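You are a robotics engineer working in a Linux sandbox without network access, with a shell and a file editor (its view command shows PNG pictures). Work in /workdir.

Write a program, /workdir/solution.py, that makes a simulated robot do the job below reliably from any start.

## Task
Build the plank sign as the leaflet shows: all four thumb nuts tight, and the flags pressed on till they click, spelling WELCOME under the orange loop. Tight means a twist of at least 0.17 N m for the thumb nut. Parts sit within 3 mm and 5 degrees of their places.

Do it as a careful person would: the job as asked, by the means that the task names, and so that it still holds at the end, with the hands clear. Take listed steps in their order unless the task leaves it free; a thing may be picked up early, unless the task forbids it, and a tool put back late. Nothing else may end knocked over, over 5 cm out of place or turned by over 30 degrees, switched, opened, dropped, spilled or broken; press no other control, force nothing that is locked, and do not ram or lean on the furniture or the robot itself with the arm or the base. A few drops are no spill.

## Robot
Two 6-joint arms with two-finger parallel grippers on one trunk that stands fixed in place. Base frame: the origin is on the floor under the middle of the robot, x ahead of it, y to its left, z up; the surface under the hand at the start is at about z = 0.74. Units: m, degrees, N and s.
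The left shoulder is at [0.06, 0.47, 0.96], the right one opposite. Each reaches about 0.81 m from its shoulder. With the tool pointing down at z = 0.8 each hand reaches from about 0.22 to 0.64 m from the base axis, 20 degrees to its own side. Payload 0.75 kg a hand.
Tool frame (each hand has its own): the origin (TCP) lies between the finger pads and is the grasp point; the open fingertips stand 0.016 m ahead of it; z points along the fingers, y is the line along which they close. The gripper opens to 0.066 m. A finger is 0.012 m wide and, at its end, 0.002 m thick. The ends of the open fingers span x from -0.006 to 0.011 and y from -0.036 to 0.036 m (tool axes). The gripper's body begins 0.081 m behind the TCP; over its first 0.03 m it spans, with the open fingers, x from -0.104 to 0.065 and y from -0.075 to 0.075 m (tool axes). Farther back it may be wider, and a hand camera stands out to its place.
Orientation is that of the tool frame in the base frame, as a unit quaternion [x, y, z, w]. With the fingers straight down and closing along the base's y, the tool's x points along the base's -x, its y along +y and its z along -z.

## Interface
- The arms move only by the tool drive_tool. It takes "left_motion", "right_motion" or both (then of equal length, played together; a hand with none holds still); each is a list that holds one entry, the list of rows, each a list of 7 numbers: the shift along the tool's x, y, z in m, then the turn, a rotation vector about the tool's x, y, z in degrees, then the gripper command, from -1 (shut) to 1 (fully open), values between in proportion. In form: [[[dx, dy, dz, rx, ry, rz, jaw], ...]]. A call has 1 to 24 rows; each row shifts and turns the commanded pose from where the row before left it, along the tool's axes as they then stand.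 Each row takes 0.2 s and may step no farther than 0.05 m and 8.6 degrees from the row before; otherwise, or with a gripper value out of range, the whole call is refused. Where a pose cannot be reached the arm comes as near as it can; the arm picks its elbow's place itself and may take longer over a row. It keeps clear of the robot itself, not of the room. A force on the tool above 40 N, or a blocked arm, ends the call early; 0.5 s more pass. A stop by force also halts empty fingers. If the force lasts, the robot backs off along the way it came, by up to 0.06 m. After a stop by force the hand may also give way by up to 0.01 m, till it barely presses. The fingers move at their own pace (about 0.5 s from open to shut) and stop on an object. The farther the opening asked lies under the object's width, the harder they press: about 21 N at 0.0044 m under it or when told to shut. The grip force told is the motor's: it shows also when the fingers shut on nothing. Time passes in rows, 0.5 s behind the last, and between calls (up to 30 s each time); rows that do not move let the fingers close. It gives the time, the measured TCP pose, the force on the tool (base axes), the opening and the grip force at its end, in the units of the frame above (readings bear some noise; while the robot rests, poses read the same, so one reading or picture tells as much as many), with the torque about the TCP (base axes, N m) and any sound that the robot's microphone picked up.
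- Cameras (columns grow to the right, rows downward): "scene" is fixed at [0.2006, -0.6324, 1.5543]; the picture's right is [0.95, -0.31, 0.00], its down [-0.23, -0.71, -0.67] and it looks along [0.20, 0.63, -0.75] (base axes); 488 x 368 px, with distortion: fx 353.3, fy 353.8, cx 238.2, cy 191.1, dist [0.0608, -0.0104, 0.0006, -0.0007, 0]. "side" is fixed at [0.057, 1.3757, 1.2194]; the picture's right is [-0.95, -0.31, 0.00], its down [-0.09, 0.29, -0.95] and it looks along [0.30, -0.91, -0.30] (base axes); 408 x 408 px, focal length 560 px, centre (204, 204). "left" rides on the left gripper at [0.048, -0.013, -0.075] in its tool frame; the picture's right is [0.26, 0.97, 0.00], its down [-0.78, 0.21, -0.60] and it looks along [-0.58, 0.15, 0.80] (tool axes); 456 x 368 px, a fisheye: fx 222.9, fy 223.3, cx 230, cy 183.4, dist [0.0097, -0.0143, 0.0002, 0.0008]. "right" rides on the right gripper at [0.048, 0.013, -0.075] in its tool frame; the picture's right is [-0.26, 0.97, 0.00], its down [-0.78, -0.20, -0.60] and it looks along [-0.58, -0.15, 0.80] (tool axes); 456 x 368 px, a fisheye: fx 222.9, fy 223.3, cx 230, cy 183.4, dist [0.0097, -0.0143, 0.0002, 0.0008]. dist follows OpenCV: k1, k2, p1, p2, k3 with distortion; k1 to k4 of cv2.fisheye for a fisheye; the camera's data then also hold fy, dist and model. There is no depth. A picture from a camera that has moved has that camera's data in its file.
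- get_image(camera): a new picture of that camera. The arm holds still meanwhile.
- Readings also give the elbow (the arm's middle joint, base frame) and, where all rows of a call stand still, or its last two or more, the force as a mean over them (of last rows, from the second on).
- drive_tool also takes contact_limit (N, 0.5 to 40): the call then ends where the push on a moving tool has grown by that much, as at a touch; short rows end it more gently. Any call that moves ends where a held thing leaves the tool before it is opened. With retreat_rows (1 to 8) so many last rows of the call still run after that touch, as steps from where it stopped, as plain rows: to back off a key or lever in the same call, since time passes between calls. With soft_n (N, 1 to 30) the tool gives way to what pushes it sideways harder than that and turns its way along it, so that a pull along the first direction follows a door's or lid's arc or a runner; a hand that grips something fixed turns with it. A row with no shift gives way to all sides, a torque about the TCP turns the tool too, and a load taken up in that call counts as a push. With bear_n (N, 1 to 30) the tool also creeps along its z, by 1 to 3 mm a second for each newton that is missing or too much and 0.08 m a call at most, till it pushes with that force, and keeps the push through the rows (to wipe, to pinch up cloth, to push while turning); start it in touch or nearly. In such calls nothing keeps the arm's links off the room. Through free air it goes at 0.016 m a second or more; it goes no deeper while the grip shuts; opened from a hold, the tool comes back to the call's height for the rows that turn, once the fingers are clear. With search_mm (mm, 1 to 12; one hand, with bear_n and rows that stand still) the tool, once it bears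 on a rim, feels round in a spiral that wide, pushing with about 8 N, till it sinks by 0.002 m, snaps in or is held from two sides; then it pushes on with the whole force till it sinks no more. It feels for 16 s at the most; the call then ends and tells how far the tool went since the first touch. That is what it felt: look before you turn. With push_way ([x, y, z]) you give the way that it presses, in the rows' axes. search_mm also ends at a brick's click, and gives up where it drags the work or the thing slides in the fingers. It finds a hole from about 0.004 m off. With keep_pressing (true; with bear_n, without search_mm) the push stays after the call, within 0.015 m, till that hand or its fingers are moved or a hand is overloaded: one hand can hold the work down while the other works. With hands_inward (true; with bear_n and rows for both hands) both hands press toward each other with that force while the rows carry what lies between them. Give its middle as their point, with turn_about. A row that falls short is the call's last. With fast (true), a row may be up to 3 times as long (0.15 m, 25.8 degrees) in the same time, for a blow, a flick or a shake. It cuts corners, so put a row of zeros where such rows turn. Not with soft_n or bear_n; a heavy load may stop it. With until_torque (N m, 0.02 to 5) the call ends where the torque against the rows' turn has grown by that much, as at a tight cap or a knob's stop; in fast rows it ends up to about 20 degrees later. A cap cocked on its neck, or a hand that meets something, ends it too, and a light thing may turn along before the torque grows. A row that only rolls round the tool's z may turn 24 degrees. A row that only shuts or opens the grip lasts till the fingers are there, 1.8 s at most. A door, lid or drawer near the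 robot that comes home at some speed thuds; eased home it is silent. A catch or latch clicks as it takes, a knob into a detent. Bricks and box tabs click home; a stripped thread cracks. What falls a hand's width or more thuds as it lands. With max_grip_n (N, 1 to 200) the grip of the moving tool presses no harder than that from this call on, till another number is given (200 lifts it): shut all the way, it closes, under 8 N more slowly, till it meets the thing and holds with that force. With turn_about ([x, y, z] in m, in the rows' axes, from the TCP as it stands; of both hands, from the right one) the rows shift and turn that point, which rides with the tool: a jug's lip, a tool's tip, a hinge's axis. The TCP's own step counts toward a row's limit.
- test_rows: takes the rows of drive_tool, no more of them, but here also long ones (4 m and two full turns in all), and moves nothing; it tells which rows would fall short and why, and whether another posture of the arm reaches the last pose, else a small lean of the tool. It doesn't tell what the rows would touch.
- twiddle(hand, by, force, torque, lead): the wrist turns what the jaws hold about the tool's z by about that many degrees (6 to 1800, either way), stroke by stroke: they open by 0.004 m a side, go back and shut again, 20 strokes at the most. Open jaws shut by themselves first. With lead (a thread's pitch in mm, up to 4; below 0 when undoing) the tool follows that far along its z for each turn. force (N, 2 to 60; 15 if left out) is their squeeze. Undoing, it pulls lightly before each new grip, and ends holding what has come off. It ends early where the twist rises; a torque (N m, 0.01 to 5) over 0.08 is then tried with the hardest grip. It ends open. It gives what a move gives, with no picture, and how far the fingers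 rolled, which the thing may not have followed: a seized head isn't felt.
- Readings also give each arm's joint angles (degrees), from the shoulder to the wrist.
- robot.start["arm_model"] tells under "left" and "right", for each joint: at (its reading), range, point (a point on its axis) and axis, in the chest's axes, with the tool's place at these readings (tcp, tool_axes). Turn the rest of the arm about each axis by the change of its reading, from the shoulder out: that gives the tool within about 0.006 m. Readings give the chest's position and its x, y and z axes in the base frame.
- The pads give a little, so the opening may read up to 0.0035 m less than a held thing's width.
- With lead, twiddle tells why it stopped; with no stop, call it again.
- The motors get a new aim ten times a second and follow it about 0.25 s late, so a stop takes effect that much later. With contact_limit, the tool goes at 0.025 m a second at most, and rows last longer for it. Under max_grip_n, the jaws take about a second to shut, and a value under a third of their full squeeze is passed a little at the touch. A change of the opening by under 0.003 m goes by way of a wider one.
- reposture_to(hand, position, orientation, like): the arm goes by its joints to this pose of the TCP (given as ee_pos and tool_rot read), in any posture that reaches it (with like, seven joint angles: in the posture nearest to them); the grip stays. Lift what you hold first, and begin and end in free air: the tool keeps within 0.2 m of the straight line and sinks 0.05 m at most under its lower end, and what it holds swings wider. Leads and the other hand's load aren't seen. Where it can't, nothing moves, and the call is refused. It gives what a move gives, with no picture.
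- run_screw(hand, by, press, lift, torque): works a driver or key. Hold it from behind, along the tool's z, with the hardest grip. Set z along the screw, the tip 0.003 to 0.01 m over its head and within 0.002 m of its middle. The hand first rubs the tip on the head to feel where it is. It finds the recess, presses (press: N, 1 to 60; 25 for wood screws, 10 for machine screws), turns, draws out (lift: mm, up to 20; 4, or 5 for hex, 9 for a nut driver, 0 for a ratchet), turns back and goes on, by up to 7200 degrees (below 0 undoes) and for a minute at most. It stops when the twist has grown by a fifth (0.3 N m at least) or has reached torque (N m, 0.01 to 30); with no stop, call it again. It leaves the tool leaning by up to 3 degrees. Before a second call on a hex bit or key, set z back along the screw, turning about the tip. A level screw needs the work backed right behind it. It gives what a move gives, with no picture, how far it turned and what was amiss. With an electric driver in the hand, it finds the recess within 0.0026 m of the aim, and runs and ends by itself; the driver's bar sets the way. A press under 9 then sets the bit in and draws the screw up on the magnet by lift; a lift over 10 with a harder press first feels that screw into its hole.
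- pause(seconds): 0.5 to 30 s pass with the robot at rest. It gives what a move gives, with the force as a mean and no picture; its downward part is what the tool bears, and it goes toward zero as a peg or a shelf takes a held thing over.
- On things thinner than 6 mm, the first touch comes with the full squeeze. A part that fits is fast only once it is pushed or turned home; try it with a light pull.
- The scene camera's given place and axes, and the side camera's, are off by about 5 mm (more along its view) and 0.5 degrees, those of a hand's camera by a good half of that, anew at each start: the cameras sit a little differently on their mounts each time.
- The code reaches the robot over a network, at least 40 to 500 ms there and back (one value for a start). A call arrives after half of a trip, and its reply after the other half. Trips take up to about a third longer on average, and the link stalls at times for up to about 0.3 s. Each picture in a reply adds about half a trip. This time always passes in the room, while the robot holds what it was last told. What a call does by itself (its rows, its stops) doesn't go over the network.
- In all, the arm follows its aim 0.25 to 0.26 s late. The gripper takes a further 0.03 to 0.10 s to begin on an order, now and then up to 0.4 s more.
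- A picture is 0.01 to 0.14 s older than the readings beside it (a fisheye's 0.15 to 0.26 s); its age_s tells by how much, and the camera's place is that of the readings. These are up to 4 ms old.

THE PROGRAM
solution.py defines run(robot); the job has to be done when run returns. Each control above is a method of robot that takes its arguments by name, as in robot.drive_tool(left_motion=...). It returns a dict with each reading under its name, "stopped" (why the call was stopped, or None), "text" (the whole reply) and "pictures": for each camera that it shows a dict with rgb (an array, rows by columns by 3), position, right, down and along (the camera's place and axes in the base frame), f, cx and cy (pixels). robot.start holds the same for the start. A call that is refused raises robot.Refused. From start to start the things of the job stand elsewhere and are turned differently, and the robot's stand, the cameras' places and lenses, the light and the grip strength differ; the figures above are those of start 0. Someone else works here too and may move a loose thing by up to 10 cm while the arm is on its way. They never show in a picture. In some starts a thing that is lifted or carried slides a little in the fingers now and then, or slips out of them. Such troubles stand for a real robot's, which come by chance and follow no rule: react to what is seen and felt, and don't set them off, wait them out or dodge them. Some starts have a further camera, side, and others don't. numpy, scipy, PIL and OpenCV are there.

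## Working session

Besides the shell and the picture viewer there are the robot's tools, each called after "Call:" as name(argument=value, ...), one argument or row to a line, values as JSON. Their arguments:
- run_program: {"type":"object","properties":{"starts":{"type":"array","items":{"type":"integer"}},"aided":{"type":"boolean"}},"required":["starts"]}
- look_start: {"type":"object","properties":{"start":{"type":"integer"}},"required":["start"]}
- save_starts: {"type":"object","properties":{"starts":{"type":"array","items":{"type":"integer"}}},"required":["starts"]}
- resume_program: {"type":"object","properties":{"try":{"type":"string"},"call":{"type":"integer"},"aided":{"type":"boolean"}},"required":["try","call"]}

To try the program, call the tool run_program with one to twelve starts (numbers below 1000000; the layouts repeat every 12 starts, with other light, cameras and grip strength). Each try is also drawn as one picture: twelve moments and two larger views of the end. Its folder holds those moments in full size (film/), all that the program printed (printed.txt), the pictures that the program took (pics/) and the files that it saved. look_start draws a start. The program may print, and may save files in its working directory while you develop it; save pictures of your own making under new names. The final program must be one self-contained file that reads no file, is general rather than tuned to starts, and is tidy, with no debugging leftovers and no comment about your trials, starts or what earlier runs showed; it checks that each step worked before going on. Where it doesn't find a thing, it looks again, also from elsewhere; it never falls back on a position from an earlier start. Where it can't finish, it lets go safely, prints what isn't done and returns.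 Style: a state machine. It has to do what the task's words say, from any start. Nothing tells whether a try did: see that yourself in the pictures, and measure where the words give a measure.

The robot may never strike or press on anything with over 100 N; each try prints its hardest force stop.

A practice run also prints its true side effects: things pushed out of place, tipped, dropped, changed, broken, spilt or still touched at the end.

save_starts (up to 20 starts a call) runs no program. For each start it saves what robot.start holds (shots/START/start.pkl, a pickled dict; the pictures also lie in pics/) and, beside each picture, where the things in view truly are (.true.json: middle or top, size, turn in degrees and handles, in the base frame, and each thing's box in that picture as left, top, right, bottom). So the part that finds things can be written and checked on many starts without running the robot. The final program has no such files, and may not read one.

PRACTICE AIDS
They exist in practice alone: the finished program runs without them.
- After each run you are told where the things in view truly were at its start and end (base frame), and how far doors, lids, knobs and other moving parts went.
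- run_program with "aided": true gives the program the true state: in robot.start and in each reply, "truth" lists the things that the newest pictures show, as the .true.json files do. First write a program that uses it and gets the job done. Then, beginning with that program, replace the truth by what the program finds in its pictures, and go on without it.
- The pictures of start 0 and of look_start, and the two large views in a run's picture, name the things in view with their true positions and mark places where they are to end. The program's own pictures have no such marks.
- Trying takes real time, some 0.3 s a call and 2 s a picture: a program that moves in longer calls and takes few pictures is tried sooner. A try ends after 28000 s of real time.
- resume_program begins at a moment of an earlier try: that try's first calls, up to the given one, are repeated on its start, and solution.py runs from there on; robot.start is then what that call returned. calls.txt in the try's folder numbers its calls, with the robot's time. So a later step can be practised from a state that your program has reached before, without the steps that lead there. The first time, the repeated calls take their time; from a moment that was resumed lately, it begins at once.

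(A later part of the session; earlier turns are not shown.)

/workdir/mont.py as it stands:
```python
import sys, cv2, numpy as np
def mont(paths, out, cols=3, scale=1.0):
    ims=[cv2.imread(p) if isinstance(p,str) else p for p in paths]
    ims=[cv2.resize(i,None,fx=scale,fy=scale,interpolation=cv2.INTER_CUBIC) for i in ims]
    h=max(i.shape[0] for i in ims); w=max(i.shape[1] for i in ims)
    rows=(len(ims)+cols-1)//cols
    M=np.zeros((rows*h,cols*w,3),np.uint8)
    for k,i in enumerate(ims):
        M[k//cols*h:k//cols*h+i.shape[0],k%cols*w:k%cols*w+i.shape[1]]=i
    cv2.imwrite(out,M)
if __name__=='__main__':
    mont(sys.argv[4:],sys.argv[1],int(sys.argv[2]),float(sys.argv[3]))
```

View /workdir/v/a.png

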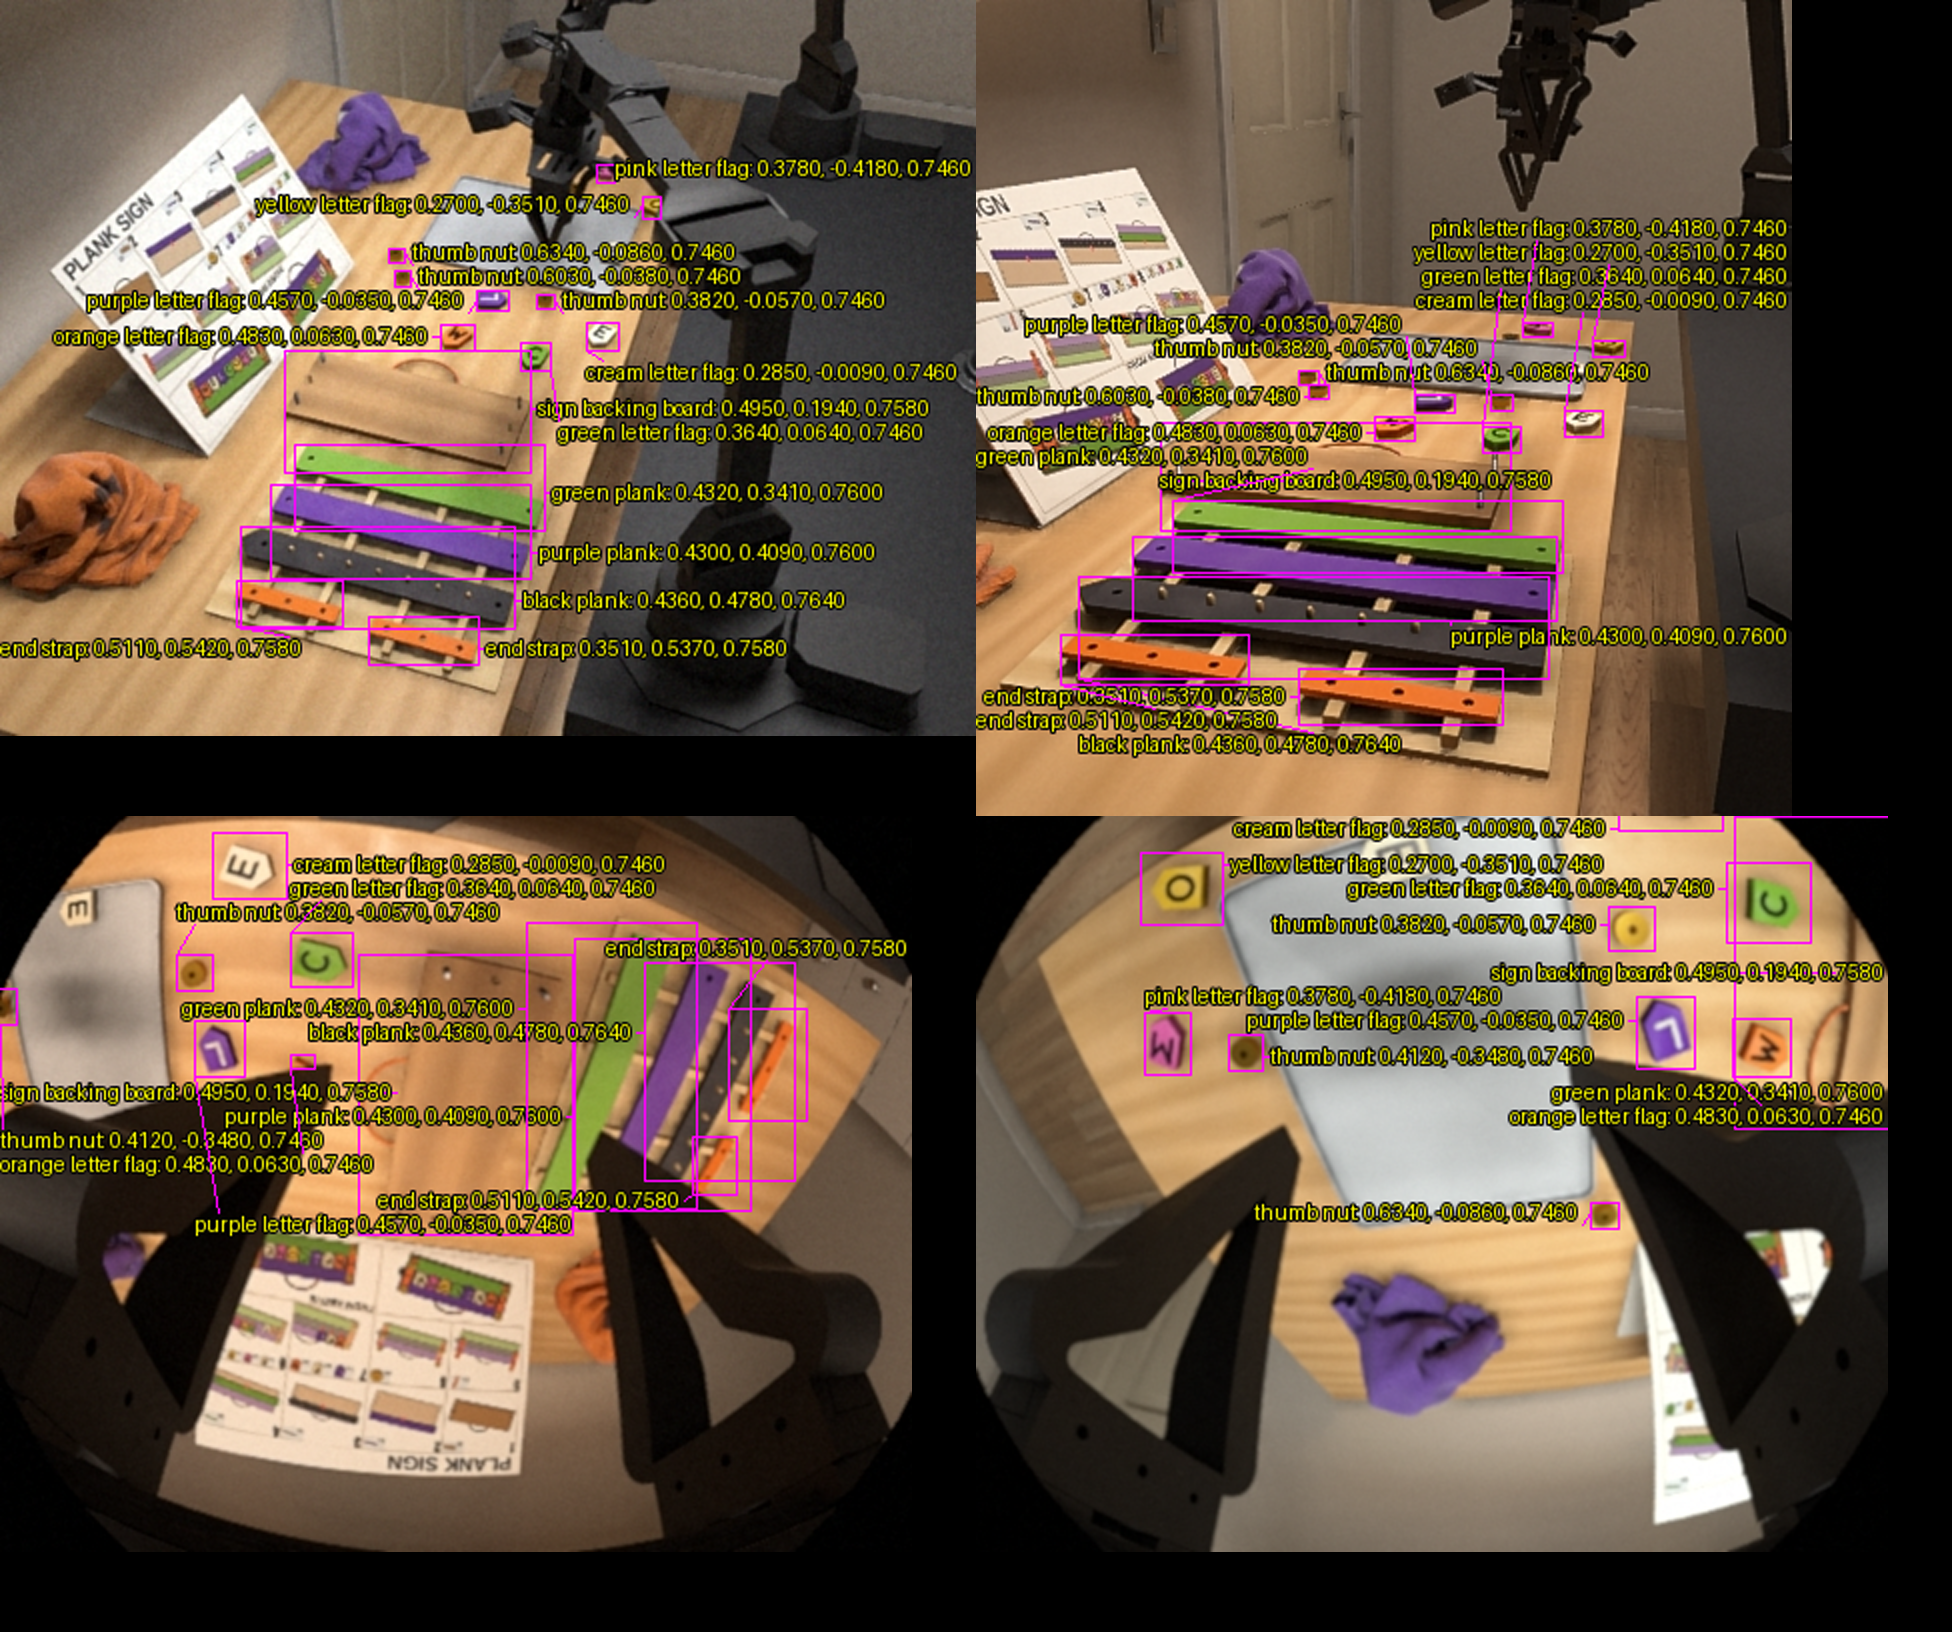

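View /workdir/v/b.png

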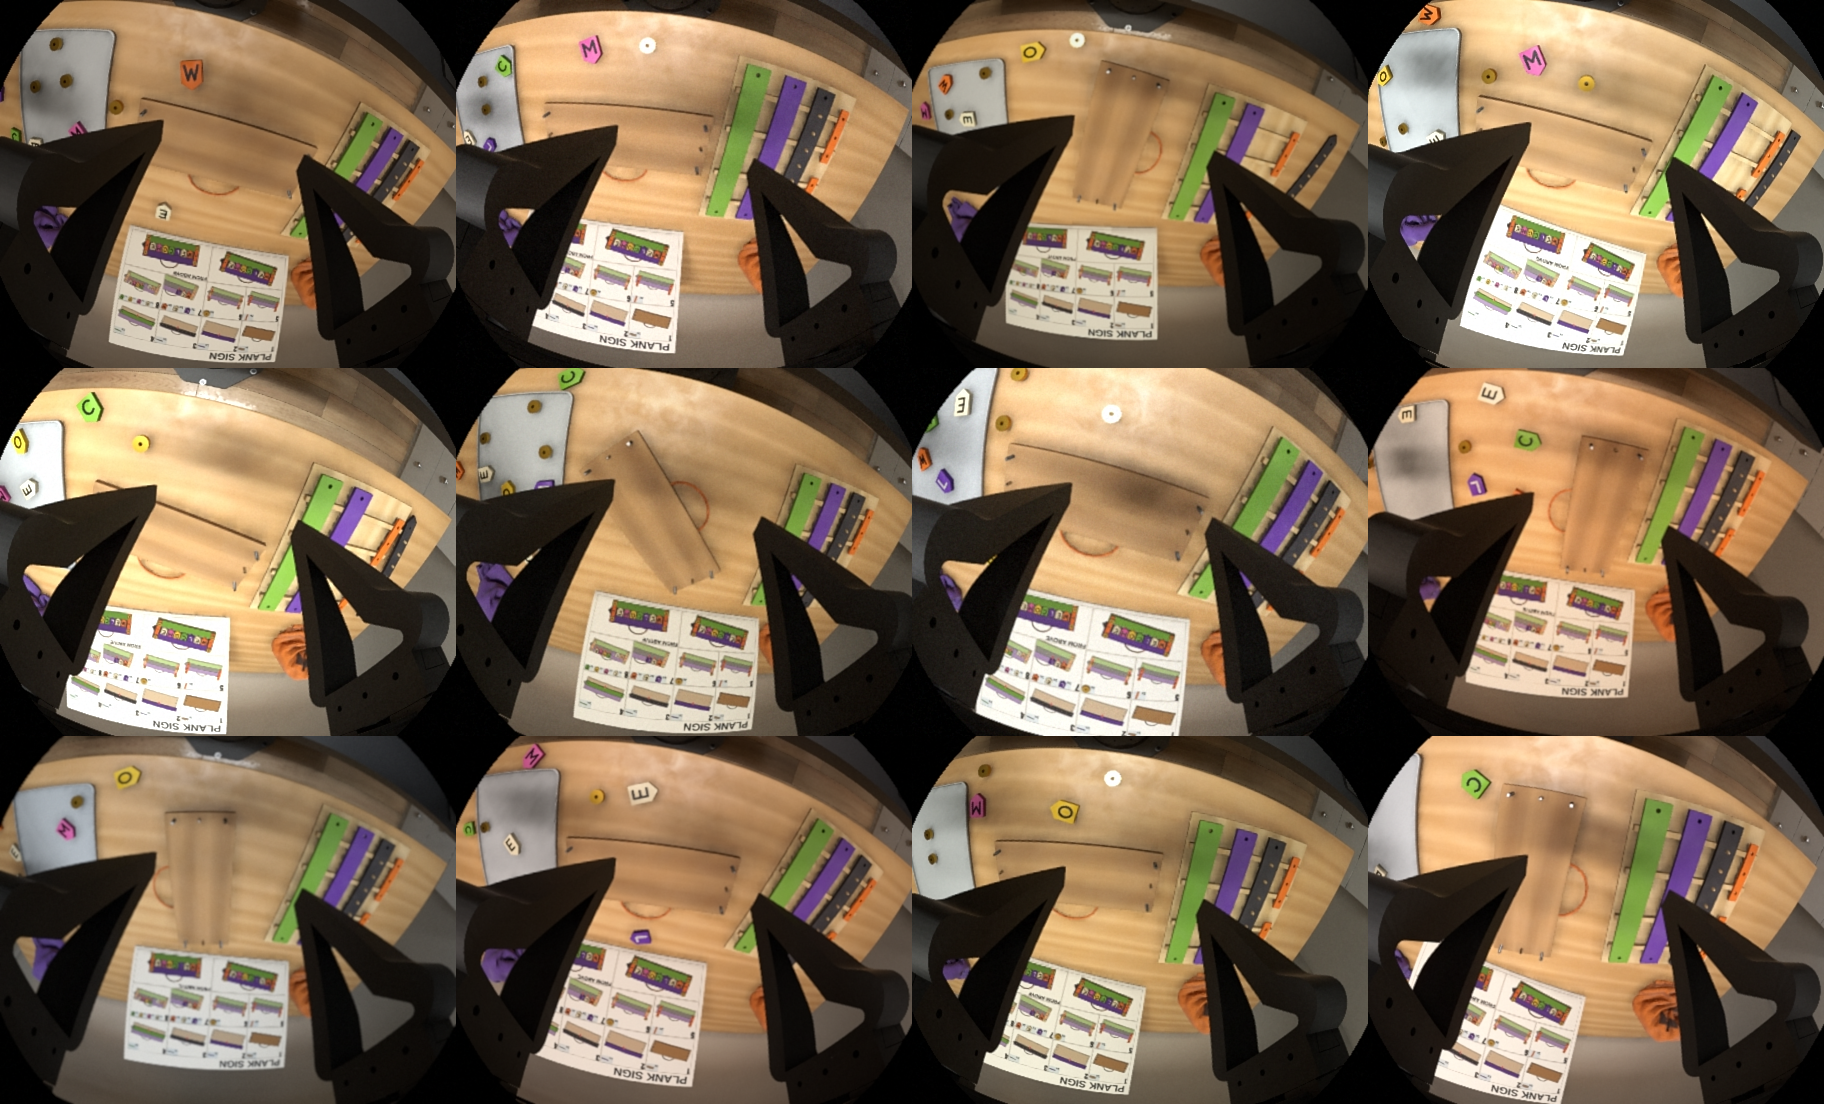

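```bash
cd /workdir; cat > solution.py <<'E'
import numpy as np, pickle, time
from scipy.spatial.transform import Rotation as Rot
def down(yaw, pitch=0):
    return (Rot.from_euler('z',yaw,degrees=True)*Rot.from_euler('y',-pitch,degrees=True)).as_matrix()@np.diag([-1.,1,-1])
class A:
    def __init__(s,robot,h):
        s.r=robot; s.h=h; s.read(robot.start); s.cp=s.p.copy(); s.cR=s.R.copy(); s.jaw=1
    def read(s,r):
        s.p=np.array(r[s.h+'_ee_pos']); s.R=Rot.from_quat(r[s.h+'_tool_rot']).as_matrix(); s.last=r
    def go(s,p,R,**kw):
        p=np.array(p,float)
        rv=Rot.from_matrix(s.cR.T@R).as_rotvec()
        n=int(max(1,np.ceil(np.linalg.norm(p-s.cp)/0.035),np.ceil(np.degrees(np.linalg.norm(rv))/8)))
        rows=[];Rc=s.cR
        for i in range(n):
            rows.append([*map(float,Rc.T@(p-s.cp)/n),*map(float,np.degrees(rv)/n),s.jaw]); Rc=Rc@Rot.from_rotvec(rv/n).as_matrix()
        for i in range(0,n,24):
            t=time.time()
            r=s.r.drive_tool(**{s.h+'_motion':[rows[i:i+24]]},**kw)
        s.cp=p; s.cR=R; s.read(r)
        print(s.h,'to',p,'err',np.round((s.p-p)*1000,1),np.round(Rot.from_matrix(s.R@R.T).as_rotvec(degrees=True),2),r['stopped'],list(r['pictures']),r['clock'],r[s.h+'_contact_force'],round(time.time()-t,2))
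        return r
def run(robot):
    print([a for a in dir(robot) if not a.startswith('_')])
    L=A(robot,'left'); R=A(robot,'right'); log=[]
    def pic(c):
        r=robot.get_image(camera=c); log.append(r); return r
    print(robot.start['truth'])
    r=R.go([0.3,-0.3,1.0],down(0)); print(r['text']); print({k:v for k,v in r.items() if k not in('pictures','text')})
    r=L.go([0.55,0.15,0.95],down(0,30)); r=pic('left'); print(r['text']);print({k:v for k,v in r.items() if k not in('pictures','text')})
    for y in (0.28,0.16,0.04):
        L.go([0.66,y,0.93],down(0,20)); pic('left')
        L.go([0.64,y,0.84],down(0,20)); pic('left')
    L.go([0.45,0.17,0.9],down(0)); pic('left')
    L.go([0.46,0.30,0.82],down(0)); pic('left')
    L.go([0.46,0.30,0.82],down(0,-30)); pic('left')
    L.go([0.46,0.30,0.82],down(90)); pic('left')
    L.go([0.46,0.17,0.82],down(90)); pic('left')
    L.go([0.36,0.5,0.84],down(0)); pic('left')
    L.go([0.5,0.5,0.84],down(0)); pic('left')
    L.go([0.37,0.597,0.80],down(0)); pic('left')
    L.go([0.45,0.535,0.80],down(0)); pic('left')
    for i in range(3): L.go([0.45,0.535,0.80],down(0))
    for i in range(1,9): L.go([0.45+0.001*i,0.535,0.80],down(0))
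    for i in range(1,9): L.go([0.458-0.001*i,0.535,0.80],down(0))
    R.go([0.423,-0.368,0.79],down(0)); pic('right')
    R.go([0.402,-0.219,0.79],down(0)); pic('right')
    R.go([0.45,-0.219,0.79],down(0,30)); pic('right')
    pic('scene')
    pickle.dump(log,open('log.pkl','wb'))
E
```

```text
(no output)
```

Call:
run_program(
  starts=[0],
  aided=true,
)

```text
start 0: the program ran to its end; ended at 61 s after 59 calls; force stops 2, the hardest at 58 N; side effects: we top is still touched; picture: runs/003_start0/film.png
truly, at the start (base frame, m): sign backing board middle [0.471, 0.174, 0.758], turned -89.0 degrees; purple plank middle [0.447, 0.467, 0.76], turned 0.0 degrees; black plank middle [0.455, 0.535, 0.764], turned 0.0 degrees; green plank middle [0.447, 0.399, 0.76], turned 0.0 degrees; end strap middle [0.372, 0.597, 0.758], turned -90.0 degrees; end strap middle [0.532, 0.597, 0.758], turned -90.0 degrees; thumb nut middle [0.384, -0.134, 0.75], turned -50.0 degrees; thumb nut middle [0.418, -0.025, 0.746], turned -91.0 degrees; thumb nut middle [0.402, -0.219, 0.75], turned -142.0 degrees; thumb nut middle [0.318, -0.167, 0.75], turned -176.0 degrees; orange letter flag middle [0.339, 0.089, 0.746], turned 107.0 degrees; cream letter flag middle [0.626, 0.09, 0.746], turned -93.0 degrees; purple letter flag middle [0.423, -0.368, 0.746], turned -102.0 degrees; green letter flag middle [0.537, -0.315, 0.746], turned 79.0 degrees; yellow letter flag middle [0.288, -0.353, 0.746], turned -90.0 degrees; pink letter flag middle [0.487, -0.101, 0.75], turned 134.0 degrees
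truly, at the end (base frame, m): sign backing board middle [0.49, 0.092, 0.758], turned -76.0 degrees; purple plank middle [0.499, 0.589, 0.76], turned -80.0 degrees; black plank middle [0.534, 0.612, 0.761], turned -76.0 degrees; green plank middle [0.437, 0.587, 0.75], turned -82.0 degrees; end strap middle [0.39, 0.654, 0.742], turned -101.0 degrees; end strap middle [0.555, 0.614, 0.756], turned -138.0 degrees; thumb nut middle [0.387, -0.164, 0.75], turned -51.0 degrees; thumb nut middle [0.423, -0.057, 0.746], turned -154.0 degrees; thumb nut middle [0.403, -0.25, 0.75], turned -143.0 degrees; thumb nut middle [0.32, -0.196, 0.75], turned -177.0 degrees; orange letter flag middle [0.339, 0.089, 0.746], turned 107.0 degrees; cream letter flag middle [0.626, 0.09, 0.746], turned -93.0 degrees; purple letter flag middle [0.423, -0.368, 0.746], turned -102.0 degrees; green letter flag middle [0.538, -0.326, 0.746], turned 89.0 degrees; yellow letter flag middle [0.288, -0.353, 0.746], turned -90.0 degrees; pink letter flag middle [0.49, -0.132, 0.75], turned 133.0 degrees
-7.3, -3.5, 3.0] 1.02
left to [0.45  0.535 0.8  ] err [ 59.5  -2.5 -17.2] [-0.8  -7.47 -9.42] None [] 35.9 [-9.4, -2.2, 1.6] 0.75
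left to [0.45  0.535 0.8  ] err [ 60.2  -2.2 -16.9] [-0.69 -7.47 -9.42] None [] 37.2 [-9.1, -2.5, 2.1] 0.41
left to [0.45  0.535 0.8  ] err [ 60.3  -2.1 -16.9] [-0.69 -7.47 -9.42] None [] 38.2 [-8.5, -1.9, 2.8] 0.29
left to [0.45  0.535 0.8  ] err [ 60.4  -2.1 -16.9] [-0.69 -7.47 -9.42] None [] 39.1 [-8.2, -0.7, 2.8] 0.37
left to [0.451 0.535 0.8  ] err [ 59.6  -2.  -17.3] [-0.69 -7.46 -9.29] None [] 40.1 [-9.3, -1.4, 1.5] 0.37
left to [0.452 0.535 0.8  ] err [ 59.8  -1.5 -16.7] [-0.69 -7.46 -9.18] None [] 41.0 [-9.9, -1.5, 2.0] 0.48
left to [0.453 0.535 0.8  ] err [ 59.7  -1.4 -17.5] [-0.69 -7.46 -9.18] None [] 42.0 [-10.8, -2.6, 2.5] 0.53
left to [0.454 0.535 0.8  ] err [ 59.1  -1.3 -17.3] [-0.69 -7.46 -9.07] None [] 42.9 [-6.6, -0.7, 2.8] 0.3
left to [0.455 0.535 0.8  ] err [ 58.8  -1.2 -16.8] [-0.69 -7.46 -9.07] None [] 43.8 [-9.3, -1.2, 1.6] 0.29
left to [0.456 0.535 0.8  ] err [ 59.1  -1.1 -16.8] [-0.69 -7.69 -9.07] None [] 44.8 [-10.0, -0.3, 2.8] 0.33
left to [0.457 0.535 0.8  ] err [ 59.5  -0.9 -16.8] [-0.69 -7.69 -9.07] None [] 45.7 [-10.3, -0.5, 2.0] 0.31
left to [0.458 0.535 0.8  ] err [ 59.6  -1.8 -16.5] [-0.69 -7.69 -9.07] None [] 46.6 [-10.3, -1.4, 2.2] 0.35
left to [0.457 0.535 0.8  ] err [ 60.8  -1.8 -16.5] [-0.69 -7.69 -9.07] None [] 47.6 [-7.3, -0.9, 2.1] 0.54
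left to [0.456 0.535 0.8  ] err [ 61.7  -1.8 -16.5] [-0.69 -7.69 -9.07] None [] 48.5 [3.4, -0.2, 1.0] 0.31
left to [0.455 0.535 0.8  ] err [ 61.8  -1.9 -17.4] [-0.69 -7.57 -9.07] None [] 49.5 [5.2, 0.6, 1.9] 0.37
left to [0.454 0.535 0.8  ] err [ 62.6  -1.9 -17.6] [-0.69 -7.57 -9.07] None [] 50.4 [5.5, 0.8, 1.1] 0.37
left to [0.453 0.535 0.8  ] err [ 63.5  -2.  -18. ] [-0.57 -7.7  -9.3 ] None [] 51.4 [7.9, 1.2, 1.9] 0.39
left to [0.452 0.535 0.8  ] err [ 63.7  -1.9 -18.4] [-0.57 -7.69 -9.42] None [] 52.3 [9.7, 0.8, 1.7] 0.44
left to [0.451 0.535 0.8  ] err [ 63.5  -2.  -19. ] [-0.69 -7.69 -9.76] None [] 53.3 [11.2, 1.3, 1.4] 0.73
left to [0.45  0.535 0.8  ] err [ 64.3  -2.  -19. ] [-0.69 -7.69 -9.76] None [] 54.2 [10.0, 1.3, 0.4] 0.47
right to [ 0.423 -0.368  0.79 ] err [-4.6  0.3  0.4] [-0.11  0.8   0.11] None [] 56.5 [-8.7, -2.6, 2.9] 1.34
right to [ 0.402 -0.219  0.79 ] err [-2.8 -0.1  0.5] [-0.11  0.34  0.23] None [] 58.6 [-9.3, -6.2, 2.4] 0.99
right to [ 0.45  -0.219  0.79 ] err [-0.4 -0.7 -4.5] [-0.24  0.82 -0.42] None [] 60.5 [6.0, 5.9, -4.1] 0.91
```

```bash
cd /workdir/runs/003_start0; ls . pics | head -80 | tr '\n' ' '; cut -c1-900 printed.txt | sed -n '1p;3,62p'; head -12 calls.txt | cut -c1-200
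```

```text
.: calls.txt film film.png log.pkl pics printed.txt solution.py  pics: 000_left.json 000_left.png 000_right.json 000_right.png 000_scene.json 000_scene.png 000_side.json 000_side.png 003_left.json 003_left.png 006_left.json 006_left.png 008_left.json 008_left.png 010_left.json 010_left.png 013_left.json 013_left.png 015_left.json 015_left.png 017_left.json 017_left.png 020_left.json 020_left.png 022_left.json 022_left.png 024_left.json 024_left.png 027_left.json 027_left.png 029_left.json 029_left.png 032_left.json 032_left.png 034_left.json 034_left.png 036_left.json 036_left.png 039_left.json 039_left.png 063_right.json 063_right.png 066_right.json 066_right.png 068_right.json 068_right.png 069_scene.json 069_scene.png ['Refused', 'start']
right to [ 0.3 -0.3  1. ] err [2.1 1.9 0.3] [0.11 0.   0.11] None [] 1.7 [7.2, 6.2, 2.4] 0.65
clock: 1.7
left_ee_pos: [0.3217, 0.146, 1.0128]
left_tool_rot: [0.001, 1.0, 0.006, -0.004]
left_contact_force: [0.8, 0.0, 0.1]
left_wrist_torque: [0.0, 0.11, 0.01]
left_width: 0.066
left_gripper_force: 0.0
left_joint angles: [51.1, 12.0, 0.0, 83.4, 0.0, 85.4, 50.9]
left_elbow: [0.136, 0.376, 1.241]
right_ee_pos: [0.3021, -0.2981, 1.0003]
right_tool_rot: [-0.001, 1.0, 0.001, 0.0]
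right_contact_force: [7.2, 6.2, 2.4]
right_wrist_torque: [0.01, -0.2, 0.03]
right_width: 0.066
right_gripper_force: 0.0
right_joint angles: [35.3, -10.5, 0.0, 113.1, 0.2, 77.3, 35.1]
right_elbow: [0.0629, -0.468, 1.266]
right joints allow a turn about the tool's z of: [140.0, -210.0]
chest position: [-0.0001, -0.0, 0.9599]
chest axes: [[1.0, 0.0, 0.0], [0.0, 1.0, 0.0], [0.0, 0.0, 1.0]]
{'stopped': None, 'clock': 1.7, 'left_ee_pos': [0.3217, 0.146, 1.0128], 'left_tool_rot': [0.001, 1.0, 0.006, -0.004], 'left_contact_force': [0.8, 0.0, 0.1], 'left_wrist_torque': [0.0, 0.11, 0.01], 'left_width': 0.066, 'left_gripper_force': 0.0, 'left_joint angles': [51.1, 12.0, 0.0, 83.4, 0.0, 85.4, 50.9], 'left_elbow': [0.136, 0.376, 1.241], 'right_ee_pos': [0.3021, -0.2981, 1.0003], 'right_tool_rot': [-0.001, 1.0, 0.001, 0.0], 'right_contact_force': [7.2, 6.2, 2.4], 'right_wrist_torque': [0.01, -0.2, 0.03], 'right_width': 0.066, 'right_gripper_force': 0.0, 'right_joint angles': [35.3, -10.5, 0.0, 113.1, 0.2, 77.3, 35.1], 'right_elbow': [0.0629, -0.468, 1.266], "right joints allow a turn about the tool's z of": [140.0, -210.0], 'chest position': [-0.0001, -0.0, 0.9599], 'chest axes': [[1.0, 0.0, 0.0], [0.0, 1.0, 0.0], [0.0, 0.0, 1.0]], 'truth': [{'name': 'sign backing board', 'centre': 
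left to [0.55 0.15 0.95] err [-4.2  1.6 -0.3] [ 0.14  0.93 -0.08] None [] 3.8 [-9.3, 8.4, 0.0] 0.83
taken
{'stopped': None, 'taken': '', 'truth': [{'name': 'sign backing board', 'centre': [0.471, 0.174, 0.758], 'size': [0.31, 0.161, 0.036], 'yaw': -89.0, 'tilt': 0, 'foot_top_z': [0.74, 0.776]}, {'name': 'purple plank', 'centre': [0.447, 0.467, 0.76], 'size': [0.314, 0.041, 0.008], 'yaw': 0.0, 'tilt': 0, 'foot_top_z': [0.756, 0.764]}, {'name': 'black plank', 'centre': [0.455, 0.535, 0.764], 'size': [0.331, 0.041, 0.016], 'yaw': 0.0, 'tilt': 0, 'foot_top_z': [0.756, 0.771]}, {'name': 'green plank', 'centre': [0.447, 0.399, 0.76], 'size': [0.314, 0.041, 0.008], 'yaw': 0.0, 'tilt': 0, 'foot_top_z': [0.756, 0.764]}, {'name': 'end strap', 'centre': [0.372, 0.597, 0.758], 'size': [0.02, 0.12, 0.005], 'yaw': -90.0, 'tilt': 0, 'foot_top_z': [0.756, 0.761]}, {'name': 'end strap', 'centre': [0.532, 0.597, 0.758], 'size': [0.02, 0.12, 0.005], 'yaw': -90.0, 'tilt': 0, 'foot_top_z': [0.756, 0.761]}, {'nam
left to [0.66 0.28 0.93] err [-0.4  3.  -2. ] [-0.42  0.19  0.39] None [] 5.9 [-19.1, 7.6, -2.7] 0.75
left to [0.64 0.28 0.84] err [ 0.3 -1.3 -4. ] [-0.47  0.89  0.03] None [] 7.6 [9.2, -3.3, 0.3] 0.49
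left to [0.66 0.16 0.93] err [ -8.7  35.7 -32.1] [-0.32  0.66 -0.17] None [] 9.6 [-1.5, 0.2, 1.1] 0.5
left to [0.64 0.16 0.84] err [ -9.9  39.6 -38.2] [0.11 1.36 0.02] None [] 11.3 [9.2, -5.1, -1.8] 0.53
left to [0.66 0.04 0.93] err [-23.9 112.3 -90.6] [ 0.04  0.89 -0.23] None [] 12.8 [-7.3, 4.3, 1.3] 0.39
left to [0.64 0.04 0.84] err [-20.1 115.9 -80.9] [-0.01  0.66  0.7 ] None [] 14.5 [11.4, -6.0, 1.8] 0.51
left to [0.45 0.17 0.9 ] err [-19.2 110.6 -92.4] [-0.23  0.11  0.  ] None [] 17.0 [8.2, -4.4, -4.6] 0.77
left to [0.46 0.3  0.82] err [-18.2  52.  -50.9] [-2.41 -2.41 -5.27] stopped in row 5 (left hand): the force on the tool passed its limit at 58 N (the readings are from after the stop); the commanded pose is now the measured one [] 19.2 [-1.8, 1.2, 3.9] 0.87
left to [0.46 0.3  0.82] err [-17.9  51.6 -48.9] [-1.97 -2.57 -4.69] None [] 21.2 [-9.9, 3.0, 2.9] 0.75
left to [0.46 0.3  0.82] err [-17.8  50.8 -48.3] [-2.43 -1.78 -5.19] None [] 24.7 [3.7, -0.9, 9.2] 1.45
left to [0.46 0.17 0.82] err [-27.6  60.6 -45.7] [-1.54 -2.35 -4.94] None [] 26.6 [-9.4, 8.3, 3.8] 1.06
left to [0.36 0.5  0.84] err [ -2.5  55.5 -64.6] [-2.75 -1.95 -4.24] None [] 30.1 [0.3, -0.1, -6.0] 2.09
left to [0.5  0.5  0.84] err [ -4.9  46.6 -57. ] [-2.52 -2.18 -4.36] None [] 32.0 [-9.8, -1.2, 1.7] 0.97
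left to [0.37  0.597 0.8  ] err [ 72.4   8.5 -28.6] [-0.92 -7.69 -9.18] stopped in row 5 (left hand): the force on the tool passed its limit at 47 N (the readings are from after the stop); the commanded pose is now the measured one [] 34.2 [-7.3, -3.5, 3.0] 1.02
left to [0.45  0.535 0.8  ] err [ 59.5  -2.5 -17.2] [-0.8  -7.47 -9.42] None [] 35.9 [-9.4, -2.2, 1.6] 0.75
left to [0.45  0.535 0.8  ] err [ 60.2  -2.2 -16.9] [-0.69 -7.47 -9.42] None [] 37.2 [-9.1, -2.5, 2.1] 0.41
left to [0.45  0.535 0.8  ] err [ 60.3  -2.1 -16.9] [-0.69 -7.47 -9.42] None [] 38.2 [-8.5, -1.9, 2.8] 0.29
left to [0.45  0.535 0.8  ] err [ 60.4  -2.1 -16.9] [-0.69 -7.47 -9.42] None [] 39.1 [-8.2, -0.7, 2.8] 0.37
left to [0.451 0.535 0.8  ] err [ 59.6  -2.  -17.3] [-0.69 -7.46 -9.29] None [] 40.1 [-9.3, -1.4, 1.5] 0.37
left to [0.452 0.535 0.8  ] err [ 59.8  -1.5 -16.7] [-0.69 -7.46 -9.18] None [] 41.0 [-9.9, -1.5, 2.0] 0.48
left to [0.453 0.535 0.8  ] err [ 59.7  -1.4 -17.5] [-0.69 -7.46 -9.18] None [] 42.0 [-10.8, -2.6, 2.5] 0.53
left to [0.454 0.535 0.8  ] err [ 59.1  -1.3 -17.3] [-0.69 -7.46 -9.07] None [] 42.9 [-6.6, -0.7, 2.8] 0.3
left to [0.455 0.535 0.8  ] err [ 58.8  -1.2 -16.8] [-0.69 -7.46 -9.07] None [] 43.8 [-9.3, -1.2, 1.6] 0.29
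left to [0.456 0.535 0.8  ] err [ 59.1  -1.1 -16.8] [-0.69 -7.69 -9.07] None [] 44.8 [-10.0, -0.3, 2.8] 0.33
left to [0.457 0.535 0.8  ] err [ 59.5  -0.9 -16.8] [-0.69 -7.69 -9.07] None [] 45.7 [-10.3, -0.5, 2.0] 0.31
left to [0.458 0.535 0.8  ] err [ 59.6  -1.8 -16.5] [-0.69 -7.69 -9.07] None [] 46.6 [-10.3, -1.4, 2.2] 0.35
left to [0.457 0.535 0.8  ] err [ 60.8  -1.8 -16.5] [-0.69 -7.69 -9.07] None [] 47.6 [-7.3, -0.9, 2.1] 0.54
left to [0.456 0.535 0.8  ] err [ 61.7  -1.8 -16.5] [-0.69 -7.69 -9.07] None [] 48.5 [3.4, -0.2, 1.0] 0.31
left to [0.455 0.535 0.8  ] err [ 61.8  -1.9 -17.4] [-0.69 -7.57 -9.07] None [] 49.5 [5.2, 0.6, 1.9] 0.37
left to [0.454 0.535 0.8  ] err [ 62.6  -1.9 -17.6] [-0.69 -7.57 -9.07] None [] 50.4 [5.5, 0.8, 1.1] 0.37
left to [0.453 0.535 0.8  ] err [ 63.5  -2.  -18. ] [-0.57 -7.7  -9.3 ] None [] 51.4 [7.9, 1.2, 1.9] 0.39
left to [0.452 0.535 0.8  ] err [ 63.7  -1.9 -18.4] [-0.57 -7.69 -9.42] None [] 52.3 [9.7, 0.8, 1.7] 0.44
left to [0.451 0.535 0.8  ] err [ 63.5  -2.  -19. ] [-0.69 -7.69 -9.76] None [] 53.3 [11.2, 1.3, 1.4] 0.73
left to [0.45  0.535 0.8  ] err [ 64.3  -2.  -19. ] [-0.69 -7.69 -9.76] None [] 54.2 [10.0, 1.3, 0.4] 0.47
right to [ 0.423 -0.368  0.79 ] err [-4.6  0.3  0.4] [-0.11  0.8   0.11] None [] 56.5 [-8.7, -2.6, 2.9] 1.34
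1 1.7 s drive_tool
2 3.8 s drive_tool
3 4.0 s get_image
4 5.9 s drive_tool
5 6.1 s get_image
6 7.6 s drive_tool
7 7.8 s get_image
8 9.6 s drive_tool
9 9.8 s get_image
10 11.3 s drive_tool
11 11.6 s get_image
12 12.8 s drive_tool
```

View /workdir/runs/003_start0/film.png

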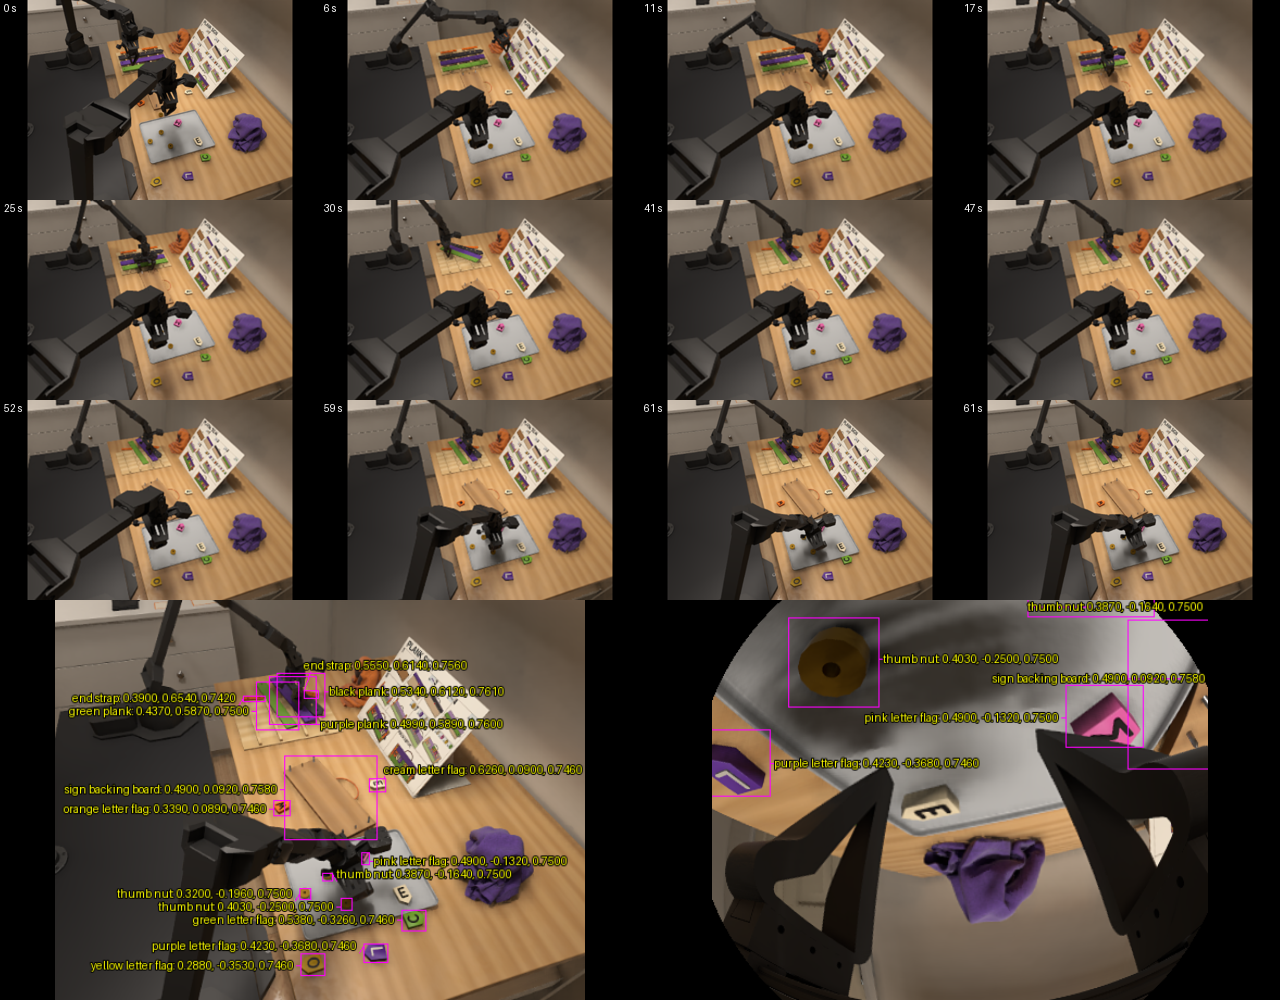

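```bash
cd /workdir; cat > rect.py <<'E'
import cv2, numpy as np, json
def load(path):
    c=json.load(open(path[:-4]+'.json')); c['rgb']=cv2.imread(path)[:,:,::-1]; return c
def project(c,P):
    Rm=np.array([c['right'],c['down'],c['along']]); X=(P-np.array(c['position']))@Rm.T
    r=np.hypot(X[...,0],X[...,1])+1e-12; d=c.get('dist')
    if c.get('model')=='fisheye':
        t=np.arctan2(r,X[...,2]); s=t*(1+d[0]*t**2+d[1]*t**4+d[2]*t**6+d[3]*t**8)/r
    else:
        s=1/X[...,2]
        if d is not None: q=(r*s)**2; s=s*(1+d[0]*q+d[1]*q*q)
    return np.stack([c['cx']+c['f']*s*X[...,0],c['cy']+c.get('fy',c['f'])*s*X[...,1]],-1)
def ortho(c,o,ex,ey,w,h,res):
    u,v=np.meshgrid((np.arange(w)-w/2)*res,(np.arange(h)-h/2)*res)
    P=np.array(o)+u[...,None]*np.array(ex)+v[...,None]*np.array(ey)
    m=project(c,P).astype(np.float32)
    return cv2.remap(np.ascontiguousarray(c['rgb'][:,:,::-1]),m[...,0],m[...,1],cv2.INTER_CUBIC)
E
python3 - <<'E'
import cv2
from mont import mont
mont([cv2.rotate(cv2.imread(f'runs/003_start0/pics/{n}_left.png'),cv2.ROTATE_180) for n in ('003','006','010','015')],'v/a.png',2,2)
E
```

```text
(no output)
```

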